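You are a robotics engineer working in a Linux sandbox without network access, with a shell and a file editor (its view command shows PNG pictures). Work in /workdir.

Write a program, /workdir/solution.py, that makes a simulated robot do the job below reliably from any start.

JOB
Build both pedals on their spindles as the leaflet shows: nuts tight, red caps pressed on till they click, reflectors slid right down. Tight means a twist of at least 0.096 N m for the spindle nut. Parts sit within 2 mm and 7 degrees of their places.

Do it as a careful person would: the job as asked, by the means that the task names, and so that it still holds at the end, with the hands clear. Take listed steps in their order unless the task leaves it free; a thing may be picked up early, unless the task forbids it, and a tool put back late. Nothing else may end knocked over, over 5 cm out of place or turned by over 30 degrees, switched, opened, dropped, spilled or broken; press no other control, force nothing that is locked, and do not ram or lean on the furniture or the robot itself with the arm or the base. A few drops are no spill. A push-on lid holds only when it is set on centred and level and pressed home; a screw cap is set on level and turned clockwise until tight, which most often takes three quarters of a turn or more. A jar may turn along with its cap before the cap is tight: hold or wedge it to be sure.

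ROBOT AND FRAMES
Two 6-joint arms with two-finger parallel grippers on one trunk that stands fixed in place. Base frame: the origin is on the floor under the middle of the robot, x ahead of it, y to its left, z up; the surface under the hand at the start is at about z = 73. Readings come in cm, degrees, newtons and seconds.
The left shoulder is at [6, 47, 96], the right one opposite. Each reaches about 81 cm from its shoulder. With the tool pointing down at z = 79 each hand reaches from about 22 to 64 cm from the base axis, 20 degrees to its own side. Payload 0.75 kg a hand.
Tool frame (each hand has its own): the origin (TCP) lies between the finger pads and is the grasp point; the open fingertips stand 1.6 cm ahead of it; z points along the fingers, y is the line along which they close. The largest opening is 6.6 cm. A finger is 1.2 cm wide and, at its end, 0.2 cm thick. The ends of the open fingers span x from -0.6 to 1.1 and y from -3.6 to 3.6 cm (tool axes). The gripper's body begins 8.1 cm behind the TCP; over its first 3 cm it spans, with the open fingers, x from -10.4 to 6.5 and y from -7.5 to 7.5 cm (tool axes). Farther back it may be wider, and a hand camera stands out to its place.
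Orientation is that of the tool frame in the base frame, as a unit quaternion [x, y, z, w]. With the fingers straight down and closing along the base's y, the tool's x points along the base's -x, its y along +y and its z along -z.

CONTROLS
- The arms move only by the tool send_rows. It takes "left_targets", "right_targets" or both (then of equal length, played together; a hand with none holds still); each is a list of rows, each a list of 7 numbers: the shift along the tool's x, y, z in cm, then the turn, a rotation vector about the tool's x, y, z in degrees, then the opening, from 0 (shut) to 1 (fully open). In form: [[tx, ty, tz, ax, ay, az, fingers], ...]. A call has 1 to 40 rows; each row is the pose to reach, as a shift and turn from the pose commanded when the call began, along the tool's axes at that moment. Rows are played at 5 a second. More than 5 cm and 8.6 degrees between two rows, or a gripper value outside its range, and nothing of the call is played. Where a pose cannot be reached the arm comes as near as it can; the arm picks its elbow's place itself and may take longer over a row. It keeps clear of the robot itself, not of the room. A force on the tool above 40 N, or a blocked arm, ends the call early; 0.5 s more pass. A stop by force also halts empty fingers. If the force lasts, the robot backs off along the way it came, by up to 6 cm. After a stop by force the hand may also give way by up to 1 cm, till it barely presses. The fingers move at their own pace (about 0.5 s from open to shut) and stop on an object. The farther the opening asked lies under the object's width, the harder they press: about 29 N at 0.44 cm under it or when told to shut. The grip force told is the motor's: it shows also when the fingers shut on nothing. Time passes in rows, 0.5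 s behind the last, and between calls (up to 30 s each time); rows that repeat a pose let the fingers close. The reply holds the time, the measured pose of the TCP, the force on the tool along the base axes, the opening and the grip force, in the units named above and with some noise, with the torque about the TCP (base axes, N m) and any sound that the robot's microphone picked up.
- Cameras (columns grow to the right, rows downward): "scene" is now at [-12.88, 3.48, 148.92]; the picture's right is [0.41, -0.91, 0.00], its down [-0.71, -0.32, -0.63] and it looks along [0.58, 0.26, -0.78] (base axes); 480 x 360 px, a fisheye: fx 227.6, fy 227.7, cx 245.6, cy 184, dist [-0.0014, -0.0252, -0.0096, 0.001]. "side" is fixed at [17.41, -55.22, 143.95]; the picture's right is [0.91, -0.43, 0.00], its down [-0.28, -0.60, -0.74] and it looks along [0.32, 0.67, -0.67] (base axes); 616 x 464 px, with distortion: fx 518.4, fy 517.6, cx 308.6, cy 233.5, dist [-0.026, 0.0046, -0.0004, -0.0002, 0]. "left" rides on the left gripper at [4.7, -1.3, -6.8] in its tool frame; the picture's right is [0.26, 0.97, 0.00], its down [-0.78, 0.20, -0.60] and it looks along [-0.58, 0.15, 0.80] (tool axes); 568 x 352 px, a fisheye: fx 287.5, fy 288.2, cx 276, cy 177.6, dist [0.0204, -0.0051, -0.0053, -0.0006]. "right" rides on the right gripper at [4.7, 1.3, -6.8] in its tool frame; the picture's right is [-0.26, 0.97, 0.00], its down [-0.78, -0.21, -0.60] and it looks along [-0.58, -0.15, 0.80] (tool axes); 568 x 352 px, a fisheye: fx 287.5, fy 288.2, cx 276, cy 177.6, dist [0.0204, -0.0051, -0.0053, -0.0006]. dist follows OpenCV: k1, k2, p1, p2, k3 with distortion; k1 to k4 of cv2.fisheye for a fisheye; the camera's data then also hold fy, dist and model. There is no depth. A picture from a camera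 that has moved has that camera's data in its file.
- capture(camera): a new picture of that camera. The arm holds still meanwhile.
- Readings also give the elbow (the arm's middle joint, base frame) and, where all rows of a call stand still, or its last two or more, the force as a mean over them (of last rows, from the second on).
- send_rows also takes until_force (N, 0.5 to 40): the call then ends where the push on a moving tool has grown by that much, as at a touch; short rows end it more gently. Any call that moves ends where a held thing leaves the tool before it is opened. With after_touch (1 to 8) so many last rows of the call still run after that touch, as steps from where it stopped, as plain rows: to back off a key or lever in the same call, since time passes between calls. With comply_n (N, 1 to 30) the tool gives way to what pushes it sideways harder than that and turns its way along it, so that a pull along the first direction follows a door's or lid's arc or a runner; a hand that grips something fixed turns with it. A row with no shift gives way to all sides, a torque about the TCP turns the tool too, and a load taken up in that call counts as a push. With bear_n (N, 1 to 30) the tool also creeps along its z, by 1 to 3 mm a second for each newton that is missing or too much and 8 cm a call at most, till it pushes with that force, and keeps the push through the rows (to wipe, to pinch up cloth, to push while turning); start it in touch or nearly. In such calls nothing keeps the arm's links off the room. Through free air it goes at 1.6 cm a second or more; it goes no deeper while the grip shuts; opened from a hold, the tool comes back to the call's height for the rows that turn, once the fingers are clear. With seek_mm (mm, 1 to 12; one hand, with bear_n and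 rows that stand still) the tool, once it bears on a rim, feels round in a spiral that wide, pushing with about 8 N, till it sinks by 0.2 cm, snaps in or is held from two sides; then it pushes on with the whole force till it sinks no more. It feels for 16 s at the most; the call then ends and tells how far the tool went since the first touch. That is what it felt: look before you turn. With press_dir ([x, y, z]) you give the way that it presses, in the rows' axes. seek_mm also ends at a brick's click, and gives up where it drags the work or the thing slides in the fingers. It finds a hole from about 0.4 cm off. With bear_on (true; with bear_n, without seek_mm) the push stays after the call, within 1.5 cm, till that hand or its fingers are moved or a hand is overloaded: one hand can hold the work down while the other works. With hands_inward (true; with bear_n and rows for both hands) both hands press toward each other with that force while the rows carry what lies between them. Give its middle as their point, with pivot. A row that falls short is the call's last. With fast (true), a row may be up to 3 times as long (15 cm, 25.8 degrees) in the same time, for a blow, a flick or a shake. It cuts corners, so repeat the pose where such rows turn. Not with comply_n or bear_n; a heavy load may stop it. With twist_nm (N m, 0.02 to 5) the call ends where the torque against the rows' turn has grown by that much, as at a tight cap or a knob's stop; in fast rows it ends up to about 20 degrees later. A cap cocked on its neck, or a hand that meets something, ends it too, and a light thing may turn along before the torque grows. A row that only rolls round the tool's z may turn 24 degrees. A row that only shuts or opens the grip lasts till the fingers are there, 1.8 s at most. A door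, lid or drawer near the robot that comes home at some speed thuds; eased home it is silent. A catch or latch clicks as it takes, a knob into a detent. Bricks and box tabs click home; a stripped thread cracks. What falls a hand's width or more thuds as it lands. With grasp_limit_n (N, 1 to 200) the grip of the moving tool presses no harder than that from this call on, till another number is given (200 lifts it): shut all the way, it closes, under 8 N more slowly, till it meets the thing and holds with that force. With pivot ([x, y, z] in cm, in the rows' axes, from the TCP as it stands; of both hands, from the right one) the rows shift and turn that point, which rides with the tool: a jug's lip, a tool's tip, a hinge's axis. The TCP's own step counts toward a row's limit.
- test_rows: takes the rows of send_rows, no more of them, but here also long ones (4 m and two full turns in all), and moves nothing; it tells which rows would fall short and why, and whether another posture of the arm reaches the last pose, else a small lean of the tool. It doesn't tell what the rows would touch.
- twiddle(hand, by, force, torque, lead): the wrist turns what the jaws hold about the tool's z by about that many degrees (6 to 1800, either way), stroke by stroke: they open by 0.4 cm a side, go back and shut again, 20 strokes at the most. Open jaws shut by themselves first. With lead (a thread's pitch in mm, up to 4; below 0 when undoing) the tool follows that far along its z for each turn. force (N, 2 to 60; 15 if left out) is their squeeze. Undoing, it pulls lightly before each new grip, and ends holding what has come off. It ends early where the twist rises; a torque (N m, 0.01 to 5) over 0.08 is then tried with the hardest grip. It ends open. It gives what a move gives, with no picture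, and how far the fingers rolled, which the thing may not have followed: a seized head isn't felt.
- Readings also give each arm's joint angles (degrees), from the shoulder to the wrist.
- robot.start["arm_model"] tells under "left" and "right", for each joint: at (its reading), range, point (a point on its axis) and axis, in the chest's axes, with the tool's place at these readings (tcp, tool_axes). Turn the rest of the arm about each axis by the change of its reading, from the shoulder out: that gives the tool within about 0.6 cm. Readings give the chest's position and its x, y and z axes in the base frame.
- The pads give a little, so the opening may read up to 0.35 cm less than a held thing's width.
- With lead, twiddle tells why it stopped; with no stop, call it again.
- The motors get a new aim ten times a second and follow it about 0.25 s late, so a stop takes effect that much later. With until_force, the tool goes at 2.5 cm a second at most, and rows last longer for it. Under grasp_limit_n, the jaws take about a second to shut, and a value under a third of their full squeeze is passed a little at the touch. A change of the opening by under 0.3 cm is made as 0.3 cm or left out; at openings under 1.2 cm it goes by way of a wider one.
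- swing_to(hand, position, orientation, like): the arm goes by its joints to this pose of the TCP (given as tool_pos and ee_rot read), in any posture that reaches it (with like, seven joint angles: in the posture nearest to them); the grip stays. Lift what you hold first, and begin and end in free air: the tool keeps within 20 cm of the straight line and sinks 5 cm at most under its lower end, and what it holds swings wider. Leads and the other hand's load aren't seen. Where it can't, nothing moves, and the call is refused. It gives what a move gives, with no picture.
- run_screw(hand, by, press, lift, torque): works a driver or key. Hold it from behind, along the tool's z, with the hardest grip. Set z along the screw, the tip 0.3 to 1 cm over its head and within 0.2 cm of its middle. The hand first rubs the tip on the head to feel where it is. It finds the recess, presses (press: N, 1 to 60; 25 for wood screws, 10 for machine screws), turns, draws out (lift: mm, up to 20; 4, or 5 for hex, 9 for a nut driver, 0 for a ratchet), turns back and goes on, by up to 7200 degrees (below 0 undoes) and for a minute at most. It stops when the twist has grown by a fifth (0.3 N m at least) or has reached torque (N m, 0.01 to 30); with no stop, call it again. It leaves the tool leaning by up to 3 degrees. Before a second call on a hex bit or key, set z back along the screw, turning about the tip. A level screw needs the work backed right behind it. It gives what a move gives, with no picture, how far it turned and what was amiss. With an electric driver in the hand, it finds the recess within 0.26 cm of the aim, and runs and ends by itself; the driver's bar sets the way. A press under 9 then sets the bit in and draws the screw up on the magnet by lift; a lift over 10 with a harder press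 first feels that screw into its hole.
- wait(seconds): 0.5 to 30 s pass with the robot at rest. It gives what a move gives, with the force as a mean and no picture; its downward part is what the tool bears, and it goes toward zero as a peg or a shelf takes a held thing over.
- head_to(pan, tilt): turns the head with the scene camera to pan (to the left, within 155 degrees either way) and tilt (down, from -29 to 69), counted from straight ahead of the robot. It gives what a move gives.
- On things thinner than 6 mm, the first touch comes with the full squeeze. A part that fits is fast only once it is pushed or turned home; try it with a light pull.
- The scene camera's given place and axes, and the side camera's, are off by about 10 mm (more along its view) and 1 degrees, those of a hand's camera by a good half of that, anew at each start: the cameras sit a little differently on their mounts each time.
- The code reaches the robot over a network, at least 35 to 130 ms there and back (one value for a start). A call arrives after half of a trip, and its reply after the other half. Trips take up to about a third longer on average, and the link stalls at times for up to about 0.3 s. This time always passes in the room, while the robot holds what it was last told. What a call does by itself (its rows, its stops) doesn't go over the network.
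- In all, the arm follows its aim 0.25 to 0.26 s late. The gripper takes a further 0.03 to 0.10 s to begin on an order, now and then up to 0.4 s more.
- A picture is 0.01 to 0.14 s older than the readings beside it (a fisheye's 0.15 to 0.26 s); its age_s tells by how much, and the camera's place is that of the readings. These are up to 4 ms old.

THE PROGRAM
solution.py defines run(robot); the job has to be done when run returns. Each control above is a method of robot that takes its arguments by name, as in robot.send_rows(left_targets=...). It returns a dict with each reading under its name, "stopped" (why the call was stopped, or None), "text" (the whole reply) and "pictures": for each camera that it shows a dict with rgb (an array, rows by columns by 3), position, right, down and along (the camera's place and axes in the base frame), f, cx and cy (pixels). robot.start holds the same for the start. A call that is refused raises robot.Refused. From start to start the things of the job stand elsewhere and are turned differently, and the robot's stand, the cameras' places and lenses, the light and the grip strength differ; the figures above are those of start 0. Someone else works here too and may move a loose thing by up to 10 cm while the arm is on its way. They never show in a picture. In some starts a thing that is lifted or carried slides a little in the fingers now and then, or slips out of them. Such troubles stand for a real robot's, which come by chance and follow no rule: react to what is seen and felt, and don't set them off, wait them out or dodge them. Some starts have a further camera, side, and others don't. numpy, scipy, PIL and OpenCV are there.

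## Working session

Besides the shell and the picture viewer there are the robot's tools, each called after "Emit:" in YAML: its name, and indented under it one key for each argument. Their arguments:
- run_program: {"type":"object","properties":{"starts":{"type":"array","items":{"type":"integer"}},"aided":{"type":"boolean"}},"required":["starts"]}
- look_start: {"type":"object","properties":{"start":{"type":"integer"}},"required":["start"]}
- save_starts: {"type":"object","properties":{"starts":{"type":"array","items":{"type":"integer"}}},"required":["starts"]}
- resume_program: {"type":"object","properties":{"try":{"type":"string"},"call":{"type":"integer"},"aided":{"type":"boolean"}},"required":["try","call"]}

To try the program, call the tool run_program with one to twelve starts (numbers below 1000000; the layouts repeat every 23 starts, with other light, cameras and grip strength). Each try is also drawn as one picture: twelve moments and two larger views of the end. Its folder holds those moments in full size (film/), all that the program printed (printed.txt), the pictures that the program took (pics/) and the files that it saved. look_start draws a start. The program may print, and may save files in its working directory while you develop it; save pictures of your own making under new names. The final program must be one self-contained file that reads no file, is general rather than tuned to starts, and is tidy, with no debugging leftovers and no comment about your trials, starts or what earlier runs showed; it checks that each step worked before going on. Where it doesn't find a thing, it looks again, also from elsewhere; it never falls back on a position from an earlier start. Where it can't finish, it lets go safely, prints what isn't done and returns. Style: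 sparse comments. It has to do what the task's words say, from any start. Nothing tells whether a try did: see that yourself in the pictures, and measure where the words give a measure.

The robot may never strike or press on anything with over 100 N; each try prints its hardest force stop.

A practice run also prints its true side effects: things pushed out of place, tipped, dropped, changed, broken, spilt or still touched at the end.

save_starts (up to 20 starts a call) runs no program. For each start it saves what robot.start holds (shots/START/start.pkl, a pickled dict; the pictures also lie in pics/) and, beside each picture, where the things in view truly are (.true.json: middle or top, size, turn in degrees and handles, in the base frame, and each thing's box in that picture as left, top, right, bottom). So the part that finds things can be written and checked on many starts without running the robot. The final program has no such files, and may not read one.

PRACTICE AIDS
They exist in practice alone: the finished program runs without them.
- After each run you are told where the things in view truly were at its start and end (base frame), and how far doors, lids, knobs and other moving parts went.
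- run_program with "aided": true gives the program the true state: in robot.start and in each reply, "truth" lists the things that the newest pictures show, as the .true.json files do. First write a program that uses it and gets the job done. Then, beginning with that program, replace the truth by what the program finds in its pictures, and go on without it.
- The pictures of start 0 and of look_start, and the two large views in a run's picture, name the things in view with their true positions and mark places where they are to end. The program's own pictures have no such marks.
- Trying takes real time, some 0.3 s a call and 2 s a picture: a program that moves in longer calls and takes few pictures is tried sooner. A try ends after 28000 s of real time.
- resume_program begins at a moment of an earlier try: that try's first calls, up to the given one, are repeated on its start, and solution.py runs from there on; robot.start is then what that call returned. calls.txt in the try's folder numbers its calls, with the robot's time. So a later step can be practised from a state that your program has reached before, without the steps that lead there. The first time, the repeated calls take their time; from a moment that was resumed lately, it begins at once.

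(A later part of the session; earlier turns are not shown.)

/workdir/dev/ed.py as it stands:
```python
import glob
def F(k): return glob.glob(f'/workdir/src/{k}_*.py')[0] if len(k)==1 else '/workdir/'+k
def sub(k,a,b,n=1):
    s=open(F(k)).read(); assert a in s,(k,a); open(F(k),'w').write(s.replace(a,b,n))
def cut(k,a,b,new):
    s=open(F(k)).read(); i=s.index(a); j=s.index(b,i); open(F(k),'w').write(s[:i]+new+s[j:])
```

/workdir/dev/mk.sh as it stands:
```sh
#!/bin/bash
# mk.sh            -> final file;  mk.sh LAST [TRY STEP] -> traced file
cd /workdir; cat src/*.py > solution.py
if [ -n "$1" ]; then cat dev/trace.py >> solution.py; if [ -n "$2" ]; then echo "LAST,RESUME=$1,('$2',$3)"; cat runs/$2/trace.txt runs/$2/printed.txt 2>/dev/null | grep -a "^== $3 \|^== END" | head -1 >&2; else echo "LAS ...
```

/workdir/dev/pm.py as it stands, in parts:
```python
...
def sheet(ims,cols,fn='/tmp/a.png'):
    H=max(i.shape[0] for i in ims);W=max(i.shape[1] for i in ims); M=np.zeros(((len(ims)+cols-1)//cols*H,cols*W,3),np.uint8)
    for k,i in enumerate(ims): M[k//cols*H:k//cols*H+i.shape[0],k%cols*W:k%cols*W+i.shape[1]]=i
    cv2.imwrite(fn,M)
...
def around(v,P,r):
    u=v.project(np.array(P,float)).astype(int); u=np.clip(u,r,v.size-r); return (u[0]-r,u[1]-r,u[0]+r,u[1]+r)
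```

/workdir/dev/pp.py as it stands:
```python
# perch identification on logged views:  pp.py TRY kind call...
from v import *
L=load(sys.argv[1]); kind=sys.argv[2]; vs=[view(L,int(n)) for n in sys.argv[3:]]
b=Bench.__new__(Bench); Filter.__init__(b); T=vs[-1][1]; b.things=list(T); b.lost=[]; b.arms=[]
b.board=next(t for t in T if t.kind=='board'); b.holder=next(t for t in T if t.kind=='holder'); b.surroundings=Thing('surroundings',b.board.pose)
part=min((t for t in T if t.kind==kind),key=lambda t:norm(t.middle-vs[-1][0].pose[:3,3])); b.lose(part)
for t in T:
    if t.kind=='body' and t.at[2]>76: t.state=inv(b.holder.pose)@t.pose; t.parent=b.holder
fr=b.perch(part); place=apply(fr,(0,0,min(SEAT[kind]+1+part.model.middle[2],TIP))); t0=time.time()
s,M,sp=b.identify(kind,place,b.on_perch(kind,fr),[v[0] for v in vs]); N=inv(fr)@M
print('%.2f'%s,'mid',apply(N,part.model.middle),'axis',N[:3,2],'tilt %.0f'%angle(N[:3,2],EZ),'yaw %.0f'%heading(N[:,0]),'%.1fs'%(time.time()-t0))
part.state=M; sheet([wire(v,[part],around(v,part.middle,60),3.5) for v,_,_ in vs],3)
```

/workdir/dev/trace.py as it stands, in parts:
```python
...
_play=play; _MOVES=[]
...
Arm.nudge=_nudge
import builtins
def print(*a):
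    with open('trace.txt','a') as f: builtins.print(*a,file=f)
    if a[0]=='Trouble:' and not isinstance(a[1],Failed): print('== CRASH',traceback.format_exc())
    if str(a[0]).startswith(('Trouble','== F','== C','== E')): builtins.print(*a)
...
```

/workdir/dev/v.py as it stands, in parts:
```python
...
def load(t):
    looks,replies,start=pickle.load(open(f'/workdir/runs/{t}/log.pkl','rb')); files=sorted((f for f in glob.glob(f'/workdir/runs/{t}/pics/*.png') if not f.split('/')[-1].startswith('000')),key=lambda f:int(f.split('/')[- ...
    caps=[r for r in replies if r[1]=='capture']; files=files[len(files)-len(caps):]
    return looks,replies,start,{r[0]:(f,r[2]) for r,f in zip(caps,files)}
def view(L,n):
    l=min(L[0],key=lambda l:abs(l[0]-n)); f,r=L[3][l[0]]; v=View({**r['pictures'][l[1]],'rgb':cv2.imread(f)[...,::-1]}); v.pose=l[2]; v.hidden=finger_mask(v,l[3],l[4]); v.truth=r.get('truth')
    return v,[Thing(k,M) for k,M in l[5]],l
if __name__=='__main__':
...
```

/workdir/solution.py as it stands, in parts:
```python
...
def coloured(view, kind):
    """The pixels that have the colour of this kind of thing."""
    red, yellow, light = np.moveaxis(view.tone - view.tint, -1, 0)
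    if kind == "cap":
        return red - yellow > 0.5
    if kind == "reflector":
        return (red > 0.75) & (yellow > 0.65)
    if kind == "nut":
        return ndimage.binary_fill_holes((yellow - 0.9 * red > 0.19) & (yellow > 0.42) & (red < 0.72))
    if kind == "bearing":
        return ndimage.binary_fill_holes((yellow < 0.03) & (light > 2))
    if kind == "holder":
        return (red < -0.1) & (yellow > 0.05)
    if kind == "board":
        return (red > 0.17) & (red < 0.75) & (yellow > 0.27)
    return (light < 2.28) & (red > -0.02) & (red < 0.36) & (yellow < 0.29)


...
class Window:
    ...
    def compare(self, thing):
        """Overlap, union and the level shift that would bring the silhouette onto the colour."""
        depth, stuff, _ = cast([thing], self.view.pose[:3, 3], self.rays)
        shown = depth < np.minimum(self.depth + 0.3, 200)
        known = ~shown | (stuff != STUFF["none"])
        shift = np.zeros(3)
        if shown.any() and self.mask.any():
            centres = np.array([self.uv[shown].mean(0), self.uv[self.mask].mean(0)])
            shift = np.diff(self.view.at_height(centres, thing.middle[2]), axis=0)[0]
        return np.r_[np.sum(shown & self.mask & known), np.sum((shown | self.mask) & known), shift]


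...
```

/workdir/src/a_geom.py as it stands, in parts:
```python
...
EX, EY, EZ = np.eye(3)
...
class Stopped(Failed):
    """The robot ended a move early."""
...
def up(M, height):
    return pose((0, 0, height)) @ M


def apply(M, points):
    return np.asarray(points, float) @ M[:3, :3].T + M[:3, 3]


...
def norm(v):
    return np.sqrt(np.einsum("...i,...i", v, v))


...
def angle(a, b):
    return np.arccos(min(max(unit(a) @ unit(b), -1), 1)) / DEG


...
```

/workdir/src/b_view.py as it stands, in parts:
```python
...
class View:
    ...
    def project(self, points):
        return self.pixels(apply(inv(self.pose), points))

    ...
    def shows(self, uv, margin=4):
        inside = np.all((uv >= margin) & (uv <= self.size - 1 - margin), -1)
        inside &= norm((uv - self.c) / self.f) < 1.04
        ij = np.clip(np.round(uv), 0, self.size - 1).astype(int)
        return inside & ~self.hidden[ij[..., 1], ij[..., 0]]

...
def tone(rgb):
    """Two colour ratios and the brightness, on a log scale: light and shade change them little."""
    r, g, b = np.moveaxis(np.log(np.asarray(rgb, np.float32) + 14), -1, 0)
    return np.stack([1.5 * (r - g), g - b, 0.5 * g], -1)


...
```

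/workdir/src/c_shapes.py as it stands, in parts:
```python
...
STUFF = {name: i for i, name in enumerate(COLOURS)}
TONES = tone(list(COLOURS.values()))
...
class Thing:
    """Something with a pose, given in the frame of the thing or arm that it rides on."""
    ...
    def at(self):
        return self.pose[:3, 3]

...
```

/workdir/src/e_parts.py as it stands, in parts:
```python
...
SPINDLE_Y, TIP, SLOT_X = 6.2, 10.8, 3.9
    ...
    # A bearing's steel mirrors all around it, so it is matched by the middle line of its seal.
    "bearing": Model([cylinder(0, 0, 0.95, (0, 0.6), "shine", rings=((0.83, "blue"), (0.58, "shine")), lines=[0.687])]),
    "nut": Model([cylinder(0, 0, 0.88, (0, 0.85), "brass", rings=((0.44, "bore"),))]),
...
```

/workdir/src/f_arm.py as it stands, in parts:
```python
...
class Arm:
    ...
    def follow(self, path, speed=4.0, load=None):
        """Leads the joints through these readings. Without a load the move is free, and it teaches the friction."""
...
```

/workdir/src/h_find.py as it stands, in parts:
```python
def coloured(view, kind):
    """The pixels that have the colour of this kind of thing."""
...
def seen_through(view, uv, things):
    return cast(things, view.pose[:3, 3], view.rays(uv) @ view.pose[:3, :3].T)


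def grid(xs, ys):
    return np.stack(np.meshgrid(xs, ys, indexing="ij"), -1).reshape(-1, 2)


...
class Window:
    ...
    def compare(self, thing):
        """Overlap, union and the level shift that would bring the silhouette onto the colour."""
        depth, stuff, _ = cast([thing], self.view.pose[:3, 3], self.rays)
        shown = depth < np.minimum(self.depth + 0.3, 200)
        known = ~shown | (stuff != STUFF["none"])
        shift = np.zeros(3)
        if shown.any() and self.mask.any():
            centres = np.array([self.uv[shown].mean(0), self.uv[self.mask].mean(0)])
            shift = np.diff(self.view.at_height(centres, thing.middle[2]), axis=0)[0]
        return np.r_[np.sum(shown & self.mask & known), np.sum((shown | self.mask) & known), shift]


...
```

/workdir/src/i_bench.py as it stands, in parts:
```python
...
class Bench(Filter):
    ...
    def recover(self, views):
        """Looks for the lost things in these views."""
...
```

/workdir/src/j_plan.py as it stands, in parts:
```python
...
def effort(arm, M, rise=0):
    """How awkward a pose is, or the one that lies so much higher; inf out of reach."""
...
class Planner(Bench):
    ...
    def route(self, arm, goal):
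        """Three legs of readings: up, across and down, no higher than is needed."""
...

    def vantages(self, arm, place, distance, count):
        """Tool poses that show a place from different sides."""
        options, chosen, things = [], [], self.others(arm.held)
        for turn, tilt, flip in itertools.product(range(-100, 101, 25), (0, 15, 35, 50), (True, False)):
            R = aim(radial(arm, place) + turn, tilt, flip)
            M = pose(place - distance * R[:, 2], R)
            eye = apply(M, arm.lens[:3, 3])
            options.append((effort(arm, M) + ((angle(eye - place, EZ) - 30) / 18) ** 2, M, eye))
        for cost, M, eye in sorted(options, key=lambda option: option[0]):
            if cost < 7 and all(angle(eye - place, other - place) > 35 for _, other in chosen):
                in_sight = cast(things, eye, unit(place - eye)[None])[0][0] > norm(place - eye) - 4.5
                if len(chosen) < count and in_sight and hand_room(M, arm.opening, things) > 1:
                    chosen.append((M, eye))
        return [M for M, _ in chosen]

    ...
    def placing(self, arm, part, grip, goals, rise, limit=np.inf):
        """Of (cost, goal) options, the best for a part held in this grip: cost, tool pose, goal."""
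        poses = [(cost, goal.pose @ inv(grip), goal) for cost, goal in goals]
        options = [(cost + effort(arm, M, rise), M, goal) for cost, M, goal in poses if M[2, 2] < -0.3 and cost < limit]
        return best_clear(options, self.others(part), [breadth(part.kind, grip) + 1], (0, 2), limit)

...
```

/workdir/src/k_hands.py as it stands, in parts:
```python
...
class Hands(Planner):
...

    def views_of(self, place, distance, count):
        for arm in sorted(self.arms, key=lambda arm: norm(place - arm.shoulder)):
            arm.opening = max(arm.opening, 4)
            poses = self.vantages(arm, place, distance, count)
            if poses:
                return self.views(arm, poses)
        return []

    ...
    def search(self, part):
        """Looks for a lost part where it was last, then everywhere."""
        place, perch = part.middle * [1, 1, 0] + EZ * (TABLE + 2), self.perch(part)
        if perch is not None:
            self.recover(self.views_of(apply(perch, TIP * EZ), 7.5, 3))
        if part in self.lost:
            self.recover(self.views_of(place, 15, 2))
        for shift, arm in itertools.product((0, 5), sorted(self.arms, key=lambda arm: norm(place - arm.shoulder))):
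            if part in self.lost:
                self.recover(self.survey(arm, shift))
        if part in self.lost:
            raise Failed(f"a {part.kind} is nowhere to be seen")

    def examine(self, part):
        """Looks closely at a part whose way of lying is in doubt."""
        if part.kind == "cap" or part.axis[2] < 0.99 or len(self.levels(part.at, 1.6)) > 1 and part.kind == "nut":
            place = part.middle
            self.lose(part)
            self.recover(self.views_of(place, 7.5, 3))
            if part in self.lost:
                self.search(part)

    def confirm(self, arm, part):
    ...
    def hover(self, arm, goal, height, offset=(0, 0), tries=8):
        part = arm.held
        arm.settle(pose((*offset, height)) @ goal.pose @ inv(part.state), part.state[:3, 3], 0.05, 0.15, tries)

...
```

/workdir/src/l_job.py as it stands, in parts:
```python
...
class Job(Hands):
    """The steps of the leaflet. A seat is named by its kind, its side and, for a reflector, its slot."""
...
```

View /tmp/a.png

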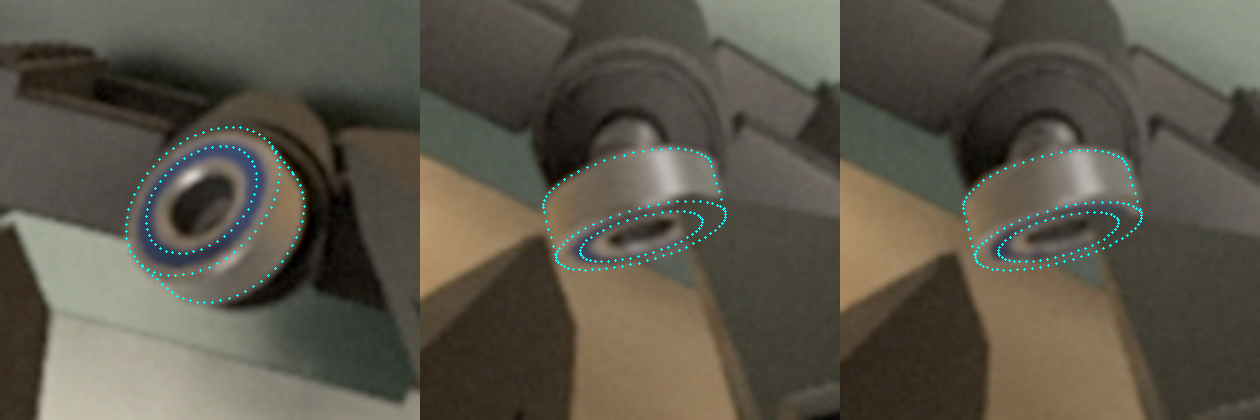

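```bash
cd /workdir/dev; export OMP_NUM_THREADS=1; cat > /tmp/e.py <<'E'
from ed import *
sub('e','(0.58, "shine")), lines','(0.58, "none")), lines')
sub('h','''        shown = depth < np.minimum(self.depth + 0.3, 200)
        known''','''        shown = (depth < np.minimum(self.depth + 0.3, 200)) & (stuff != STUFF["shine"])
        known''')
sub('dev/trace.py','''import builtins''','''FAULTS={}   # (kind, nth handling) -> (where, args)
_count={}
def _fault(job,arm,where):
    p=arm.held; key=(p.kind,_count.get(p.kind,0)); f=FAULTS.get(key)
    if f and f[0]==where:
        del FAULTS[key]; print('== FAULT',key,f,job.robot.n); return f
def _drop(job,arm):
    arm.opening=min(arm.width+1.5,6.6); _play({arm:[arm.command]*5}); arm.opening=0
    _play({arm:[arm.command]*5}); raise Stopped('forced drop')
_att=Job.attach
def _attach(s,arm,p): _count[p.kind]=_count.get(p.kind,0)+1; _att(s,arm,p)
Job.attach=_attach
_carry=Job.carry
def _carry2(s,arm,goals,rise):
    f=_fault(s,arm,'mid')
    if f:
        goal=up(s.placing(arm,arm.held,arm.held.state,goals,rise)[1],rise); legs=s.route(arm,goal); arm.follow(legs[0])
        arm.follow([arm.q+(legs[1][-1]-arm.q)*f[1]]); _drop(s,arm)
    return _carry(s,arm,goals,rise)
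Job.carry=_carry2
_sink=Job.sink
def _sink2(s,arm,goal,floor,offset=(0,0)):
    f=_fault(s,arm,'over')
    if f:
        s.hover(arm,goal,arm.held.at[2]-goal.at[2]+f[2],f[1]); _drop(s,arm)
    f=_fault(s,arm,'off')
    if f:
        s.hover(arm,goal,.45,f[1]); _sink(s,arm,goal,floor,f[1]); return 0
    return _sink(s,arm,goal,floor,offset)
Job.sink=_sink2
import builtins''')
E
PYTHONPATH=. python /tmp/e.py;  python pp.py 047_start11 bearing 703 713;  python pp.py 047_start11 bearing 621 626; python pp.py 047_start11 bearing 653; python pp.py 047_start3 bearing 749 754 775; head -30 e6.py | cut -c1-200
```

```text
0.19 mid [ 0.131 -0.314 10.891] axis [-0.001 -0.038  0.999] tilt 2 yaw 0 0.2s
0.95 mid [ 0.026  0.021 10.99 ] axis [ 0.031 -0.004  1.   ] tilt 2 yaw 0 0.2s
0.94 mid [0.    0.01  9.513] axis [-0.007  0.012  1.   ] tilt 1 yaw 0 0.1s
0.98 mid [ 0.178  0.229 10.679] axis [0.497 0.586 0.64 ] tilt 50 yaw 60 0.1s
from pm import *
def run(s):
    L,st=load41(s); tr=L[0][4]; b=Bench(Stub(st)); y0=np.mean([t['centre'][1] for t in tr if t['name']=='pedal bearing']); O=pose((58.5,y0,74.2))
    M=board_pose(View(L[0][3])); print(s,'board',unstep(inv(O)@M).round(1),end=' ')
    b.board=b.new('board',None,M,(1.5,1.5,.001,.001,.001,2)); b.surroundings=Thing('surroundings',np.eye(4),b.board); b.holder=b.new('holder',b.board,np.eye(4),(.06,.06,.001,.001,.001,.3))
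    for k,P in STANDS.items():
        for p in P:
            for sd in(1,-1): b.new(k,b.board,pose(np.multiply(p,[1,sd,1]),rz(90)),(.03,.03,.02,.3,.3,1))
    for k in('body','cap','nut')*2: b.lose(b.new(k,None,np.eye(4),np.zeros(6)))
    views=[]
    for a in b.arms:
        n=a.name; E=[e for e in L if e[0]==n]; a.camera.state,C,sup=fit_mount([(View(e[3]),e[2][n+'_width']) for e in (E[1],E[0])],a.lens); b.cover[a.camera.slot,a.camera.slot]=C+np.diag([1e-3]*3+[0]*
        for e in [E[3],E[2],E[1]]+E[4:7]:
            def snap(arm): a.read(e[2]); v=View(e[3],a.camera); a.q=a.ik(v.told@inv(a.lens),a.q); return v
            b.snap=snap; v=b.look(a); views.append(v)
            if v.support.get(b.board,0)<.6: print('LOW',v.support)
        a.pose=pose((30,32*a.side,100),aim(0,0,True))
    t0=time.time(); b.recover(views); print('%.1fs'%(time.time()-t0),'lost',[t.kind for t in b.lost]); W=O@inv(b.board.pose)
    for t in b.things[8:]:
        c=apply(W@t.pose,(0,0,HT[t.kind]/2)); T=min((x for x in tr if KIND.get(x['name'])==t.kind),key=lambda x:norm(x['centre']-c)); tilt=angle(t.axis,EZ)
        d=c-T['centre']; yaw=wrap(heading((W@t.pose)[:,0])-T['yaw'],180) if t.kind=='body' else heading(t.axis) if 3<tilt<177 else 0
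        if norm(d)>.17 or abs(tilt-T['tilt'])>2 or abs(yaw)>2: print('    ',t.kind,d.round(2),'tilt',round(tilt),T['tilt'],'yaw',round(yaw))
    return b,views,tr,W
if __name__=='__main__':
  for s in sys.argv[1:] or S41: run(int(s))
```

```bash
cd /workdir/dev; export OMP_NUM_THREADS=1; python e6.py 2>&1 | cut -c1-150; python v.py 047_start11 703:bea:50:raw 713:bea:50:raw 716:bea:50:raw; ./mk.sh 99; echo "FAULTS={('bearing',1):('off',(0.25,0.1)),('bearing',3):('over',(0.,0.),0.3),('nut',1):('off',(0.3,0.1)),('body',1):('over',(0,0),0),('cap',1):('mid',0.5),('reflector',1):('mid',0.4),('reflector',4):('over',(0,0),0)}" >> ../solution.py
```

```text
0 board [-1.7 -0.9 -0.   0.   0.   0. ] 3.3s lost []
2 board [-0.1  1.  -0.   0.   0.  -0.4] 3.5s lost []
     cap [ 0.   -0.04 -0.06] tilt 26 28 yaw -179
4 board [-0.1 -0.1 -0.   0.   0.   0. ] 3.6s lost []
     nut [ 0.04 -0.03 -0.18] tilt 89 90 yaw 178
5 board [-1.4 -0.3 -0.   0.   0.  -0.7] 3.2s lost []
7 board [-1.3  0.7 -0.   0.   0.  -0.8] 3.8s lost []
9 board [-1.7  0.9 -0.   0.   0.   0.5] 3.1s lost []
12 board [ 2.   0.4 -0.   0.   0.   0.5] 3.1s lost []
     nut [-0.01  0.01 -0.15] tilt 88 90 yaw 4
14 board [-1.2  2.1 -0.   0.   0.   0.3] 2.9s lost []
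17 board [-2.9 -0.7 -0.   0.   0.   0. ] 3.6s lost []
18 board [-3.3 -1.9 -0.   0.   0.  -1.1] 3.7s lost []
20 board [-1.6  0.9 -0.   0.   0.   1.1] 3.3s lost []
     nut [0.06 0.05 0.16] tilt 65 50 yaw 3
22 board [-1.6  1.1 -0.   0.   0.   0.5] 3.0s lost []
     nut [-0.07  0.01  0.05] tilt 47 51 yaw 171
```

View /tmp/a.png

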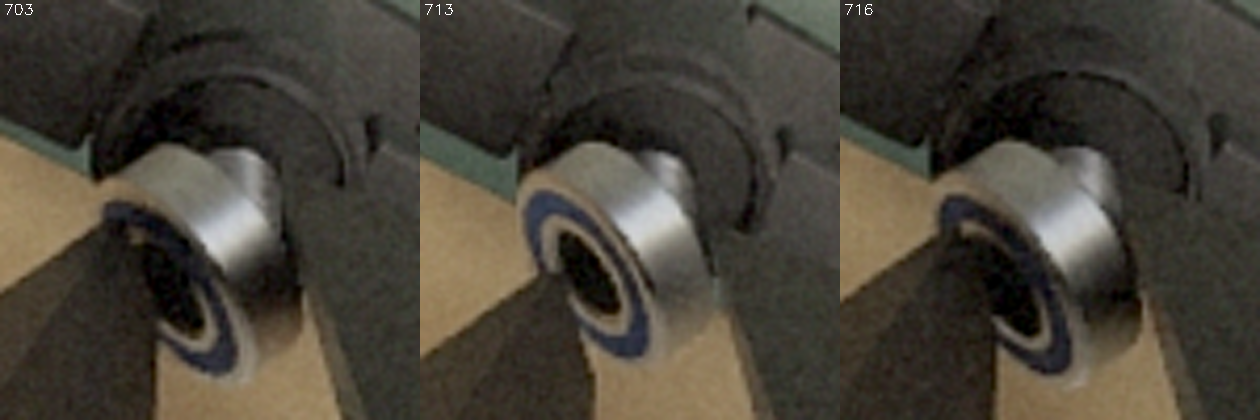

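```bash
cd /workdir/dev; export OMP_NUM_THREADS=1; cat > /tmp/e.py <<'E'
from ed import *
sub('h','''        return ndimage.binary_fill_holes((yellow < 0.03) & (light > 2))''','''        return red / 1.5 + yellow < -0.2''')
sub('h','''        if shown.any() and self.mask.any():
            centres = np.array([self.uv[shown].mean(0), self.uv[self.mask].mean(0)])''','''        if np.any(shown & known) and self.mask.any():
            centres = np.array([self.uv[shown & known].mean(0), self.uv[self.mask].mean(0)])''')
E
PYTHONPATH=. python /tmp/e.py;  python pp.py 047_start11 bearing 703 713;  python pp.py 047_start11 bearing 621 626; python pp.py 047_start11 bearing 653; python pp.py 047_start3 bearing 749 754 775; ./mk.sh 99; echo "FAULTS={('bearing',1):('off',(0.25,0.1)),('bearing',3):('over',(0.,0.),0.3),('nut',1):('off',(0.3,0.1)),('body',1):('over',(0,0),0),('cap',1):('mid',0.5),('reflector',1):('mid',0.4),('reflector',4):('over',(0,0),0)}" >> ../solution.py
```

```text
0.94 mid [ 0.026  0.021 10.99 ] axis [ 0.031 -0.004  1.   ] tilt 2 yaw 0 0.2s
0.90 mid [0.    0.01  9.513] axis [-0.007  0.012  1.   ] tilt 1 yaw 0 0.1s
0.70 mid [ 0.172  0.23  10.663] axis [0.504 0.578 0.641] tilt 50 yaw 30 0.1sTraceback (most recent call last):
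  File "/workdir/dev/pp.py", line 10, in <module>
    s,M,sp=b.identify(kind,place,b.on_perch(kind,fr),[v[0] for v in vs]); N=inv(fr)@M
                                                                            ~~~~~~~^~
ValueError: matmul: Input operand 1 does not have enough dimensions (has 0, gufunc core with signature (n?,k),(k,m?)->(n?,m?) requires 1)
```

Emit:
run_program:
  starts: [9,5]
  aided: true

```text
start 9: the program ran to its end; ended at 881 s after 604 calls; force stops 0; side effects: none; picture: runs/048_start9/film.png
truly, at the start (base frame, cm): pedal body middle [66.8, 21.1, 77.7], turned 147.0 degrees; pedal bearing middle [55.5, 21.0, 75.3], turned -90.0 degrees; amber reflector middle [54.5, 29.0, 77.0], turned -90.0 degrees; amber reflector middle [54.5, 34.5, 77.0], turned -90.0 degrees; pedal body middle [64.3, -12.4, 77.7], turned -108.0 degrees; pedal bearing middle [55.5, -12.0, 75.3], turned -90.0 degrees; amber reflector middle [54.5, -20.0, 77.0], turned -90.0 degrees; amber reflector middle [54.5, -25.5, 77.0], turned -90.0 degrees; spindle nut middle [43.1, 20.3, 74.6], turned -76.0 degrees; dust cap middle [49.8, 29.4, 75.3], turned 134.0 degrees; spindle nut middle [39.5, -15.5, 73.4], turned 114.0 degrees; dust cap middle [43.7, -18.3, 75.3], turned -90.0 degrees; blue nipple driver middle [36.2, 54.0, 79.6], turned -90.0 degrees; pedal parts board middle [56.5, 4.5, 74.7], turned -90.0 degrees; pedal holder middle [58.5, 4.5, 79.6], turned -90.0 degrees; rim plug middle [25.3, 52.6, 75.2], turned -90.0 degrees
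truly, at the end (base frame, cm): pedal body middle [44.5, 6.1, 80.3], turned 88.0 degrees; pedal bearing middle [44.5, 6.1, 83.7], turned -105.0 degrees; amber reflector middle [53.8, 28.7, 77.0], turned -90.0 degrees; amber reflector middle [53.8, 34.2, 77.0], turned -90.0 degrees; pedal body middle [44.4, -6.3, 80.3], turned -90.0 degrees; pedal bearing middle [44.4, -6.3, 83.7], turned -80.0 degrees; amber reflector middle [53.8, -20.3, 77.0], turned -90.0 degrees; amber reflector middle [53.8, -25.8, 77.0], turned -90.0 degrees; spindle nut middle [46.0, 8.5, 76.0], turned 41.0 degrees; dust cap middle [49.1, 29.1, 75.3], turned 134.0 degrees; spindle nut middle [39.3, -15.5, 73.4], turned 114.0 degrees; dust cap middle [43.0, -18.6, 75.3], turned -90.0 degrees; pedal holder middle [44.4, -0.1, 79.6], turned -90.0 degrees; pedal parts board middle [55.7, 4.2, 74.7], turned -90.0 degrees; pedal leaflet middle [83.6, 3.7, 86.3], turned -90.0 degrees
== FAULT ('body', 1) ('over', (0, 0), 0) 162
Trouble: forced drop
== FAULT ('bearing', 1) ('off', (0.25, 0.1)) 332
Trouble: a bearing does not sit right
== FAULT ('bearing', 3) ('over', (0.0, 0.0), 0.3) 484
Trouble: forced drop
== FAULT ('nut', 1) ('off', (0.3, 0.1)) 569
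Trouble: a nut does not sit right
Trouble: a nut lies where no hand can take it
Trouble: a nut lies where no hand can take it
Trouble: a nut lies where no hand can take it
Trouble: a nut lies where no hand can take it
Trouble: a nut lies where no hand can take it
Trouble: a nut lies where no hand can take it
== FAILED the left nut

start 5: the program ran to its end; ended at 1685 s after 1105 calls; force stops 0; side effects: none; picture: runs/048_start5/film.png
truly, at the start (base frame, cm): pedal body middle [68.3, 16.0, 77.7], turned -88.0 degrees; pedal bearing middle [55.5, 16.0, 75.3], turned -90.0 degrees; amber reflector middle [54.5, 24.0, 77.0], turned -90.0 degrees; amber reflector middle [54.5, 29.5, 77.0], turned -90.0 degrees; pedal body middle [63.4, -16.2, 77.7], turned 26.0 degrees; pedal bearing middle [55.5, -17.0, 75.3], turned -90.0 degrees; amber reflector middle [54.5, -25.0, 77.0], turned -90.0 degrees; amber reflector middle [54.5, -30.5, 77.0], turned -90.0 degrees; spindle nut middle [44.9, 5.5, 74.6], turned 32.0 degrees; dust cap middle [37.3, 20.8, 74.1], turned 12.0 degrees; spindle nut middle [43.0, -15.1, 74.6], turned -14.0 degrees; dust cap middle [41.2, -22.3, 75.3], turned -49.0 degrees; blue nipple driver middle [36.2, 49.0, 79.6], turned -90.0 degrees; rim plug middle [25.3, 47.6, 75.2], turned -90.0 degrees; driver holder middle [36.0, 49.0, 75.3], turned -90.0 degrees; rim plug middle [21.7, 47.6, 75.2], turned -90.0 degrees
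truly, at the end (base frame, cm): pedal body middle [44.8, 5.8, 80.3], turned -90.0 degrees; pedal bearing middle [45.3, 5.9, 84.7], turned -77.0 degrees; amber reflector middle [53.7, 24.0, 77.0], turned -90.0 degrees; amber reflector middle [53.7, 29.5, 77.0], turned -90.0 degrees; pedal body middle [44.9, -6.6, 80.3], turned 91.0 degrees; pedal bearing middle [54.7, -17.0, 75.3], turned -90.0 degrees; amber reflector middle [53.7, -25.0, 77.0], turned -90.0 degrees; amber reflector middle [53.7, -30.5, 77.0], turned -90.0 degrees; spindle nut middle [44.3, 26.7, 74.6], turned -158.0 degrees; dust cap middle [37.3, 20.8, 74.1], turned 12.0 degrees; spindle nut middle [42.2, -15.1, 74.6], turned -13.0 degrees; dust cap middle [40.4, -22.3, 75.3], turned -49.0 degrees; pedal holder middle [44.8, -0.4, 79.6], turned -90.0 degrees; blue nipple driver middle [36.2, 49.0, 79.6], turned -90.0 degrees; rim plug middle [25.3, 47.6, 75.2], turned -90.0 degrees; rim plug middle [21.7, 47.6, 75.2], turned -90.0 degrees
== FAULT ('nut', 1) ('off', (0.3, 0.1)) 97
== FAULT ('body', 1) ('over', (0, 0), 0) 218
Trouble: forced drop
== FAULT ('bearing', 1) ('off', (0.25, 0.1)) 407
Trouble: a bearing does not sit right
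Trouble: a bearing is nowhere to be seen
Trouble: a bearing is nowhere to be seen
Trouble: a bearing is nowhere to be seen
Trouble: a bearing is nowhere to be seen
Trouble: a bearing is nowhere to be seen
Trouble: a bearing is nowhere to be seen
== FAILED the left bearing
```

```bash
cd /workdir/dev; export OMP_NUM_THREADS=1; grep -a -A9 "FAULT ('bearing" ../runs/048_start5/trace.txt | cut -c1-150; cat > cm.py <<'E'
# cm.py kind TRY:call ... colour masks
from v import *
ims=[];C={};kind=sys.argv[1]
for a in sys.argv[2:]:
    t,n=a.split(':'); L=C.get(t) or load(t); C[t]=L; v,T,l=view(L,int(n))
    H=next(x for x in T if x.kind=='holder'); p=min((apply(H.pose,(0,s*6.2,10.5)) for s in(1,-1)),key=lambda p:norm(v.project(p)-v.c))
    x0,y0,x1,y1=around(v,p,45); im=(255*(v.rgb[y0:y1,x0:x1,::-1]/255.)**.7).astype(np.uint8); b=-(v.tone[...,0]/1.5+v.tone[...,1])[y0:y1,x0:x1]
    m=cv2.applyColorMap(np.clip((b+.2)/.6*255,0,255).astype(np.uint8),cv2.COLORMAP_JET); print(a,'max blue %.2f'%b.max(),'rgb',v.rgb[y0:y1,x0:x1].reshape(-1,3)[b.argmax()])
    ims.append(cv2.resize(np.vstack([im,m]),None,fx=2.8,fy=2.8,interpolation=cv2.INTER_NEAREST))
sheet(ims,5)
E
python cm.py bearing 047_start11:713 $(grep -a -A9 "FAULT ('bearing" ../runs/048_start5/trace.txt | grep -a " look" | head -4 | awk '{printf "048_start5:%s ",$1}')
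```

```text
== FAULT ('bearing', 1) ('off', (0.25, 0.1)) 407
413   sink 0.18 off[0.25 0.1 ] at[0.29 0.12] F[-5.4  5.7  4.4]
417   look l b0.76 h0.65 0.00 bea[ 0.   6.2 10.6] t[ 0. -0.] y110 [err[-0.5 -0.1  0.4] T76 z9.3 Y-77]
417 lose bearing
Trouble: a bearing does not sit right
422   look l b0.82 h0.71 - bea[-0.   6.2 10.6] t[-0. -0.] y110 [err[-0.5 -0.1  0.4] T76 z9.3 Y-77]
426   look l b1.00 h0.68 - bea[ 0.   6.2 10.6] t[-0. -0.] y110 [err[-0.5 -0.1  0.4] T76 z9.3 Y-77]
429   look l b0.88 h0.86 - bea[ 0.   6.2 10.6] t[-0.  0.] y110 [err[-0.5 -0.1  0.4] T76 z9.3 Y-77]
429   recover ['cap[ -4.57 -21.85  -0.  ] t[0. 0.] y-1 [err[-0.2  0.1 -0. ] T0 z0.0 Y-49]', 'cap[-7.37 21.31 -1.19] t[-0. -0.] y-1 [err[0.1 0.1 0. ] T
433   look l b0.84 h0.64 - bea[-0.   6.2 10.6] t[-0. -0.] y110 [err[-0.5 -0.1  0.4] T76 z9.3 Y-77]
047_start11:713 max blue 0.40 rgb [24. 33. 47.]
048_start5:417 max blue 0.30 rgb [39. 45. 63.]
048_start5:422 max blue 0.13 rgb [27. 31. 37.]
048_start5:426 max blue 0.10 rgb [50. 51. 66.]
048_start5:429 max blue 0.42 rgb [16. 23. 39.]
```

View /tmp/a.png

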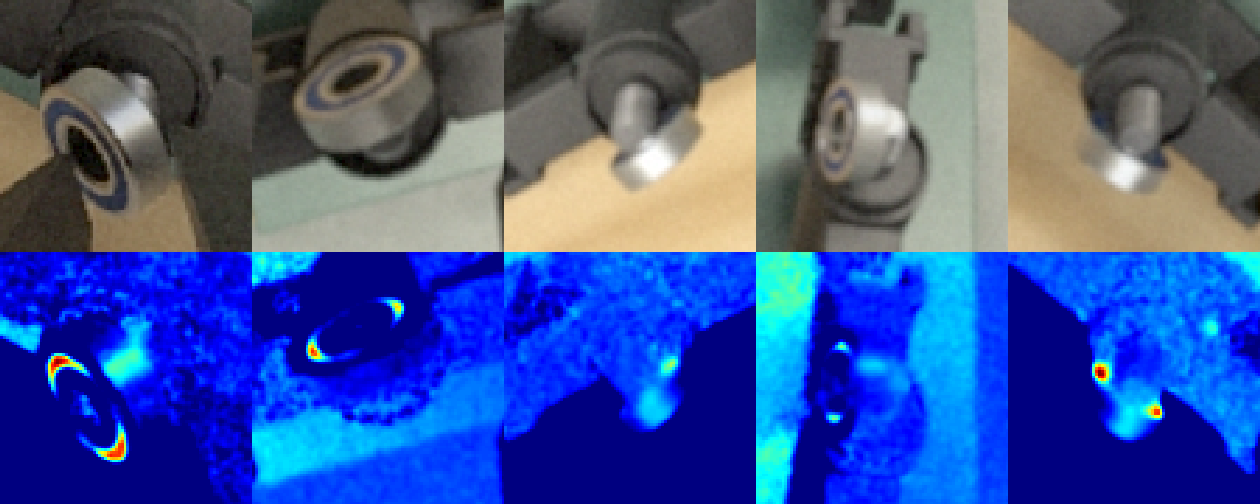

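```bash
cd /workdir/dev; export OMP_NUM_THREADS=1; cat > /tmp/e.py <<'E'
from ed import *
sub('h','''        return red / 1.5 + yellow < -0.2''','''        return (yellow < -0.02) & (red < 0.05)''')
sub('j','def vantages(self, arm, place, distance, count):\n        """Tool poses that show a place from different sides."""','def vantages(self, arm, place, distance, count, slant):\n        """Tool poses that show a place from different sides, about so far from straight above."""')
sub('j','(0, 15, 35, 50), (True, False)):\n            R = aim','(0, 15, 35, 50), (True, False)):\n            R = aim')
sub('j','''            options.append((effort(arm, M) + ((angle(eye - place, EZ) - 30) / 18) ** 2, M, eye))''','''            options.append((effort(arm, M) + ((angle(eye - place, EZ) - slant) / 15) ** 2, M, eye))''')
sub('k','def views_of(self, place, distance, count):','def views_of(self, place, distance, count, slant=30):')
sub('k','self.vantages(arm, place, distance, count)','self.vantages(arm, place, distance, count, slant)')
sub('k','''        if perch is not None:
            self.recover(self.views_of(apply(perch, TIP * EZ), 7.5, 3))
        if part in self.lost:
            self.recover(self.views_of(place, 15, 2))
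''','''        rounds = [] if perch is None else [(apply(perch, TIP * EZ), 7.5, 3), (apply(perch, TIP * EZ), 6, 5, 60)]
        for looks in rounds + [(place, 15, 2), (place, 12, 3, 55)]:
            if part in self.lost:
                self.recover(self.views_of(*looks))
''')
sub('k','''            self.recover(self.views_of(place, 7.5, 3))
            if part in self.lost:
                self.search(part)
''','''            self.recover(self.views_of(place, 7.5, 3))
            if part in self.lost:
                self.search(part)
''')
sub('dev/v.py',"    return v,[Thing(k,M) for k,M in l[5]],l","""    T=[Thing(k,M) for k,M in l[5]]; uv=grid(np.arange(5,568,16),np.arange(5,352,16)); uv=uv[v.shows(uv)&(seen_through(v,uv,T)[1]==STUFF['wood'])]
    if len(uv)>30: v.tint=np.median(v.tone[uv[:,1],uv[:,0]],0)-TONES[STUFF['wood']]
    return v,T,l""")
sub('dev/cm.py',"m=cv2.applyColorMap(np.clip((b+.2)/.6*255,0,255).astype(np.uint8),cv2.COLORMAP_JET); print(a,","m=im.copy(); m[coloured(v,kind)[y0:y1,x0:x1]]=(255,0,255); print(a,v.tint,")
E
PYTHONPATH=. python /tmp/e.py;  python pp.py 047_start11 bearing 703 713;  python pp.py 047_start11 bearing 621 626; python pp.py 047_start3 bearing 749 754 775; python pp.py 048_start5 bearing 422 426 429;  python pp.py 048_start5 bearing 417 422 426 429; python cm.py bearing 047_start11:713 048_start5:{417,422,426,429}
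```

```text
0.16 mid [ 0.21  -0.242 10.931] axis [ 0.009 -0.678  0.735] tilt 43 yaw -90 0.2s
0.98 mid [ 0.026  0.021 10.99 ] axis [ 0.031 -0.004  1.   ] tilt 2 yaw 0 0.2s
0.89 mid [ 0.172  0.232 10.661] axis [0.505 0.578 0.641] tilt 50 yaw 30 0.1s
047_start11:713 [-0.033 -0.001 -0.127] max blue 0.40 rgb [24. 33. 47.]
048_start5:417 [-0.07  -0.052 -0.081] max blue 0.30 rgb [39. 45. 63.]
048_start5:422 [-0.06  -0.037 -0.036] max blue 0.13 rgb [27. 31. 37.]
048_start5:426 [-0.051 -0.03  -0.058] max blue 0.10 rgb [50. 51. 66.]
048_start5:429 [-0.063 -0.037 -0.065] max blue 0.42 rgb [16. 23. 39.]Traceback (most recent call last):
  File "/workdir/dev/pp.py", line 9, in <module>
    fr=b.perch(part); place=apply(fr,(0,0,min(SEAT[kind]+1+part.model.middle[2],TIP))); t0=time.time()
                            ~~~~~^^^^^^^^^^^^^^^^^^^^^^^^^^^^^^^^^^^^^^^^^^^^^^^^^^^^^
  File "/workdir/src/a_geom.py", line 76, in apply
    return np.asarray(points, float) @ M[:3, :3].T + M[:3, 3]
                                       ~^^^^^^^^
TypeError: 'NoneType' object is not subscriptable
Traceback (most recent call last):
  File "/workdir/dev/pp.py", line 9, in <module>
    fr=b.perch(part); place=apply(fr,(0,0,min(SEAT[kind]+1+part.model.middle[2],TIP))); t0=time.time()
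                            ~~~~~^^^^^^^^^^^^^^^^^^^^^^^^^^^^^^^^^^^^^^^^^^^^^^^^^^^^^
  File "/workdir/src/a_geom.py", line 76, in apply
    return np.asarray(points, float) @ M[:3, :3].T + M[:3, 3]
                                       ~^^^^^^^^
TypeError: 'NoneType' object is not subscriptable
```

View /tmp/a.png

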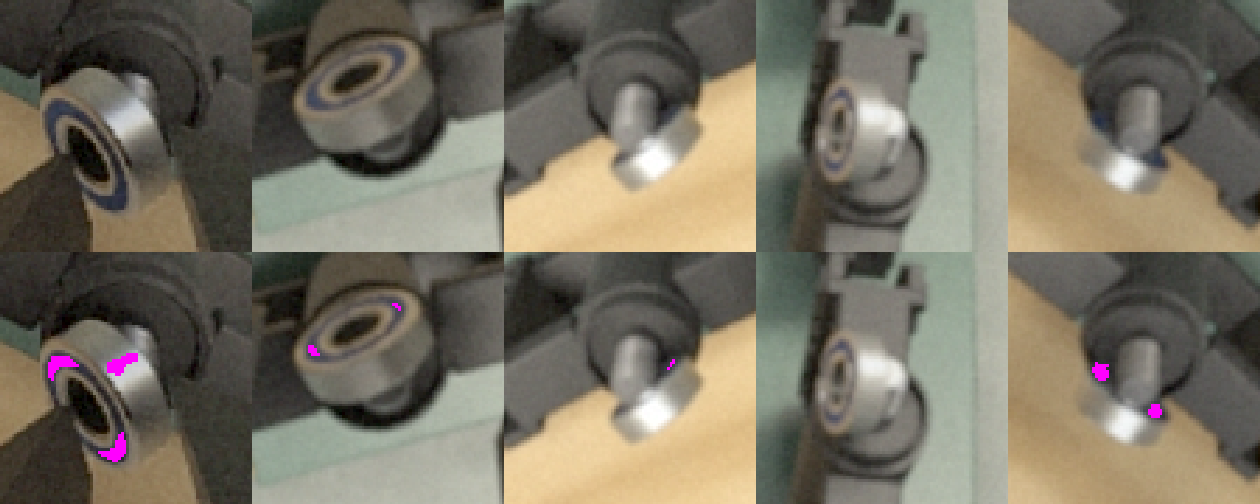

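```bash
cd /workdir/dev; sed -i 's/return (yellow < -0.02) \& (red < 0.05)/return (yellow < 0.03) \& (red < 0.1)/' ../src/h_find.py; ./mk.sh 99 048_start5 5; echo "FAULTS={('bearing',1):('off',(0.25,0.1)),('cap',1):('mid',0.5),('reflector',1):('mid',0.4),('reflector',4):('over',(0,0),0),('nut',1):('mid',0.3)}" >> ../solution.py
```

```text
== 5 the left bearing call 355 cpu 16
```

Emit:
resume_program:
  try: "048_start5"
  call: 355
  aided: true

```text
start 5: the program ran to its end; ended at 2800 s after 1579 calls; force stops 0; side effects: none; picture: runs/049_start5/film.png
truly, at the start (base frame, cm): pedal body middle [68.3, 16.0, 77.7], turned -88.0 degrees; pedal bearing middle [55.5, 16.0, 75.3], turned -90.0 degrees; amber reflector middle [54.5, 24.0, 77.0], turned -90.0 degrees; amber reflector middle [54.5, 29.5, 77.0], turned -90.0 degrees; pedal body middle [63.4, -16.2, 77.7], turned 26.0 degrees; pedal bearing middle [55.5, -17.0, 75.3], turned -90.0 degrees; amber reflector middle [54.5, -25.0, 77.0], turned -90.0 degrees; amber reflector middle [54.5, -30.5, 77.0], turned -90.0 degrees; spindle nut middle [44.9, 5.5, 74.6], turned 32.0 degrees; dust cap middle [37.3, 20.8, 74.1], turned 12.0 degrees; spindle nut middle [43.0, -15.1, 74.6], turned -14.0 degrees; dust cap middle [41.2, -22.3, 75.3], turned -49.0 degrees; blue nipple driver middle [36.2, 49.0, 79.6], turned -90.0 degrees; rim plug middle [25.3, 47.6, 75.2], turned -90.0 degrees; driver holder middle [36.0, 49.0, 75.3], turned -90.0 degrees; rim plug middle [21.7, 47.6, 75.2], turned -90.0 degrees
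truly, at the end (base frame, cm): pedal body middle [44.6, 5.6, 80.3], turned -90.0 degrees; pedal bearing middle [44.6, 5.6, 83.7], turned -82.0 degrees; amber reflector middle [53.7, 24.0, 77.0], turned -90.0 degrees; amber reflector middle [53.7, 29.5, 77.0], turned -90.0 degrees; pedal body middle [44.6, -6.8, 80.3], turned 91.0 degrees; pedal bearing middle [44.6, -6.8, 83.7], turned -72.0 degrees; amber reflector middle [53.7, -25.0, 77.0], turned -90.0 degrees; amber reflector middle [53.7, -30.5, 77.0], turned -90.0 degrees; spindle nut middle [44.7, 5.6, 84.4], turned -34.0 degrees; dust cap middle [38.6, 2.2, 74.3], turned -48.0 degrees; spindle nut middle [44.6, -6.8, 84.4], turned -30.0 degrees; dust cap middle [40.4, -22.3, 75.3], turned -49.0 degrees; pedal holder middle [44.6, -0.6, 79.6], turned -90.0 degrees; pedal parts board middle [55.6, -0.5, 74.7], turned -90.0 degrees; pedal leaflet middle [83.2, -0.5, 86.3], turned -90.0 degrees
== FAULT ('bearing', 1) ('off', (0.25, 0.1)) 406
Trouble: a bearing does not sit right
Trouble: a bearing does not go down
Trouble: a bearing does not go down
Trouble: a bearing does not go down
Trouble: a bearing does not go down
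Trouble: a bearing does not go down
== FAULT ('nut', 1) ('mid', 0.3) 1550
Trouble: forced drop
== FAULT ('cap', 1) ('mid', 0.5) 1827
Trouble: forced drop
Trouble: a cap lies where no hand can take it
Trouble: a cap lies where no hand can take it
Trouble: a cap lies where no hand can take it
Trouble: a cap lies where no hand can take it
Trouble: a cap lies where no hand can take it
Trouble: a cap lies where no hand can take it
== FAILED the left cap
```

```bash
cd /workdir; awk '/^== 5 /,/^== 6 /' runs/049_start5/trace.txt | grep -av "    push" | sed -e 's/F\[.*//' -e 's/recover .*\(bea\[[^"]*\)/recover \1/' | cut -c1-150 | head -75
```

```text
== 5 the left bearing call 355 cpu 1
355 pick ('bea[10.01 16.38  0.8 ] t[0. 0.] y90', 'left', 'tilt 15 az -230 flip 1 open 3.7')
363   look l b0.97 h0.53 1.00 bea[10.02 16.38  0.8 ] t[0. 0.] y90 [err[ 0.1 -0.  -0. ] T0 z0.8 Y-90]
366   look l b1.00 h0.53 1.00 bea[10.02 16.38  0.79] t[0. 0.] y90 [err[ 0.1 -0.  -0. ] T0 z0.8 Y-90]
371   look l b1.00 h0.45 1.00 bea[10.02 16.38  0.79] t[0. 0.] y90 [err[ 0.1 -0.  -0. ] T0 z0.8 Y-90]
377   attach 1.77
380   look l b0.86 h0.59 1.00 bea[10.14 16.27  3.25] t[-1.  0.] y89 [err[ 0.1 -0.   0. ] T0 z3.2 Y-90] in[-0.04 -0.01  1.67]
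386   look l b0.72 h0.61 1.00 bea[-0.04  6.08 11.88] t[-0.  0.] y110 [err[ 0.1 -0.  -0. ] T1 z11.9 Y-70] in[-0.06 -0.01  1.68]
396   look l b0.72 h0.64 1.00 bea[ 0.07  6.12 11.3 ] t[-1.  0.] y110 [err[ 0.1  0.  -0. ] T0 z11.3 Y-70] in[-0.06 -0.01  1.69]
405   look l b0.66 h0.68 1.00 bea[-0.04  6.14 11.08] t[-0. -0.] y109 [err[ 0.1  0.  -0. ] T0 z11.1 Y-71] in[-0.06 -0.01  1.69]
== FAULT ('bearing', 1) ('off', (0.25, 0.1)) 406
411   sink 0.17 off[0.25 0.1 ] at[0.18 0.06] 
415   look l b0.73 h0.65 1.00 bea[ 0.1   6.18 10.34] t[ 1. -0.] y110 [err[ 0.  -0.  -0.2] T20 z10.1 Y-71]
415 approach bea[ 0.1   6.18 10.34] t[ 1. -0.] y110
419   look l b0.87 h0.96 0.53 bea[ 0.12  6.19 10.41] t[ 1. -0.] y110 [err[ 0.  -0.  -0.1] T20 z10.1 Y-71]
419 lose bearing
Trouble: a bearing does not sit right
425   look l b0.86 h0.55 - bea[ 0.12  6.19 10.41] t[ 1. -0.] y110 [err[ 0.  -0.  -0.1] T20 z10.1 Y-71]
429   look l b0.96 h0.70 - bea[ 0.12  6.19 10.41] t[ 1. -0.] y110 [err[ 0.  -0.  -0.1] T20 z10.1 Y-71] LOW:body0.33
433   look l b0.83 h0.68 - bea[ 0.12  6.19 10.41] t[ 1. -0.] y110 [err[ 0.  -0.  -0.1] T20 z10.1 Y-71]
433   recover ['cap[ -4.57 -21.84  -0.  ] t[0. 0.] y-1 [err[-0.2  0.1 -0. ] T0 z0.0 Y-49]', 'cap[-7.37 21.31 -1.19] t[-0. -0.] y-1 [err[0.1 0.1 0. ] T
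433 lose bearing
437   look l b0.82 h0.56 - bea[ 0.02  6.23 10.53] t[19. -1.] y0 [err[0. 0. 0.] T20 z10.1 Y-71]
440   look l b1.00 h0.66 - bea[ 0.02  6.23 10.53] t[19. -1.] y0 [err[0. 0. 0.] T20 z10.1 Y-71]
444   look l b0.82 h0.84 - bea[ 0.02  6.23 10.53] t[19. -1.] y0 [err[0. 0. 0.] T20 z10.1 Y-71]
444   recover ['cap[ -4.57 -21.85  -0.  ] t[-0.  0.] y-1 [err[-0.2  0.1 -0. ] T0 z0.0 Y-49]', 'cap[-7.37 21.3  -1.2 ] t[-0. -0.] y-1 [err[0.1 0.1 0. ]
444 pick ('bea[ 0.02  6.22 10.53] t[19. -1.] y0', 'left', 'tilt 6 az -198 flip 1 open 3.7')
447   look l b0.94 h0.86 1.00 bea[ 0.01  6.19 10.56] t[19. -1.] y-0 [err[ 0. -0.  0.] T20 z10.1 Y-71]
450   look l b1.00 h0.85 1.00 bea[ 0.01  6.18 10.57] t[19. -1.] y0 [err[ 0. -0.  0.] T20 z10.1 Y-71]
456   look l b- h0.82 1.00 bea[ 0.01  6.18 10.58] t[19. -1.] y0 [err[ 0.  -0.   0.1] T20 z10.1 Y-71]
460   attach 1.79
463   look l b0.98 h0.85 1.00 bea[ 0.17  6.01 13.14] t[19. -2.] y0 [err[ 0.1 -0.   0. ] T20 z12.7 Y-72] in[-0.19 -0.02  1.58]
467   look l b0.73 h0.67 1.00 bea[-0.11  6.27 11.55] t[-0. -0.] y-10 [err[ 0.1 -0.   0. ] T1 z11.5 Y-80] in[-0.19 -0.02  1.57] LOW:nut0.33
470   look l b0.75 h0.68 1.00 bea[ 0.01  6.15 11.28] t[-0. -0.] y-10 [err[0.  0.  0.1] T1 z11.2 Y-80] in[-0.2  -0.02  1.58]
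474   look l b0.75 h0.64 1.00 bea[-0.02  6.15 11.11] t[-0. -0.] y-10 [err[0.1 0.  0. ] T1 z11.0 Y-80] in[-0.19 -0.02  1.57]
477   sink 0.05 off[0 0] at[ 0.02 -0.01] 
481   look l b0.77 h0.68 1.00 bea[ 0.02  6.16 10.66] t[ 0. -0.] y-10 [err[ 0.   0.1 -0. ] T1 z10.6 Y-80]
481 approach bea[ 0.02  6.16 10.66] t[ 0. -0.] y-10
485   look l b0.82 h0.87 1.00 bea[ 0.02  6.16 10.66] t[ 0. -0.] y-10 [err[ 0.   0.1 -0. ] T1 z10.6 Y-80]
488   look l b0.83 h0.83 1.00 bea[ 0.02  6.16 10.67] t[ 0. -0.] y-10 [err[ 0.   0.1 -0. ] T1 z10.6 Y-80]
507   look l b0.85 h0.93 1.00 bea[0.   6.18 9.18] t[-0.  0.] y-10 [err[ 0.1 -0.  -0. ] T0 z9.2 Y-81]
== 6 the right bearing call 507 cpu 6
```

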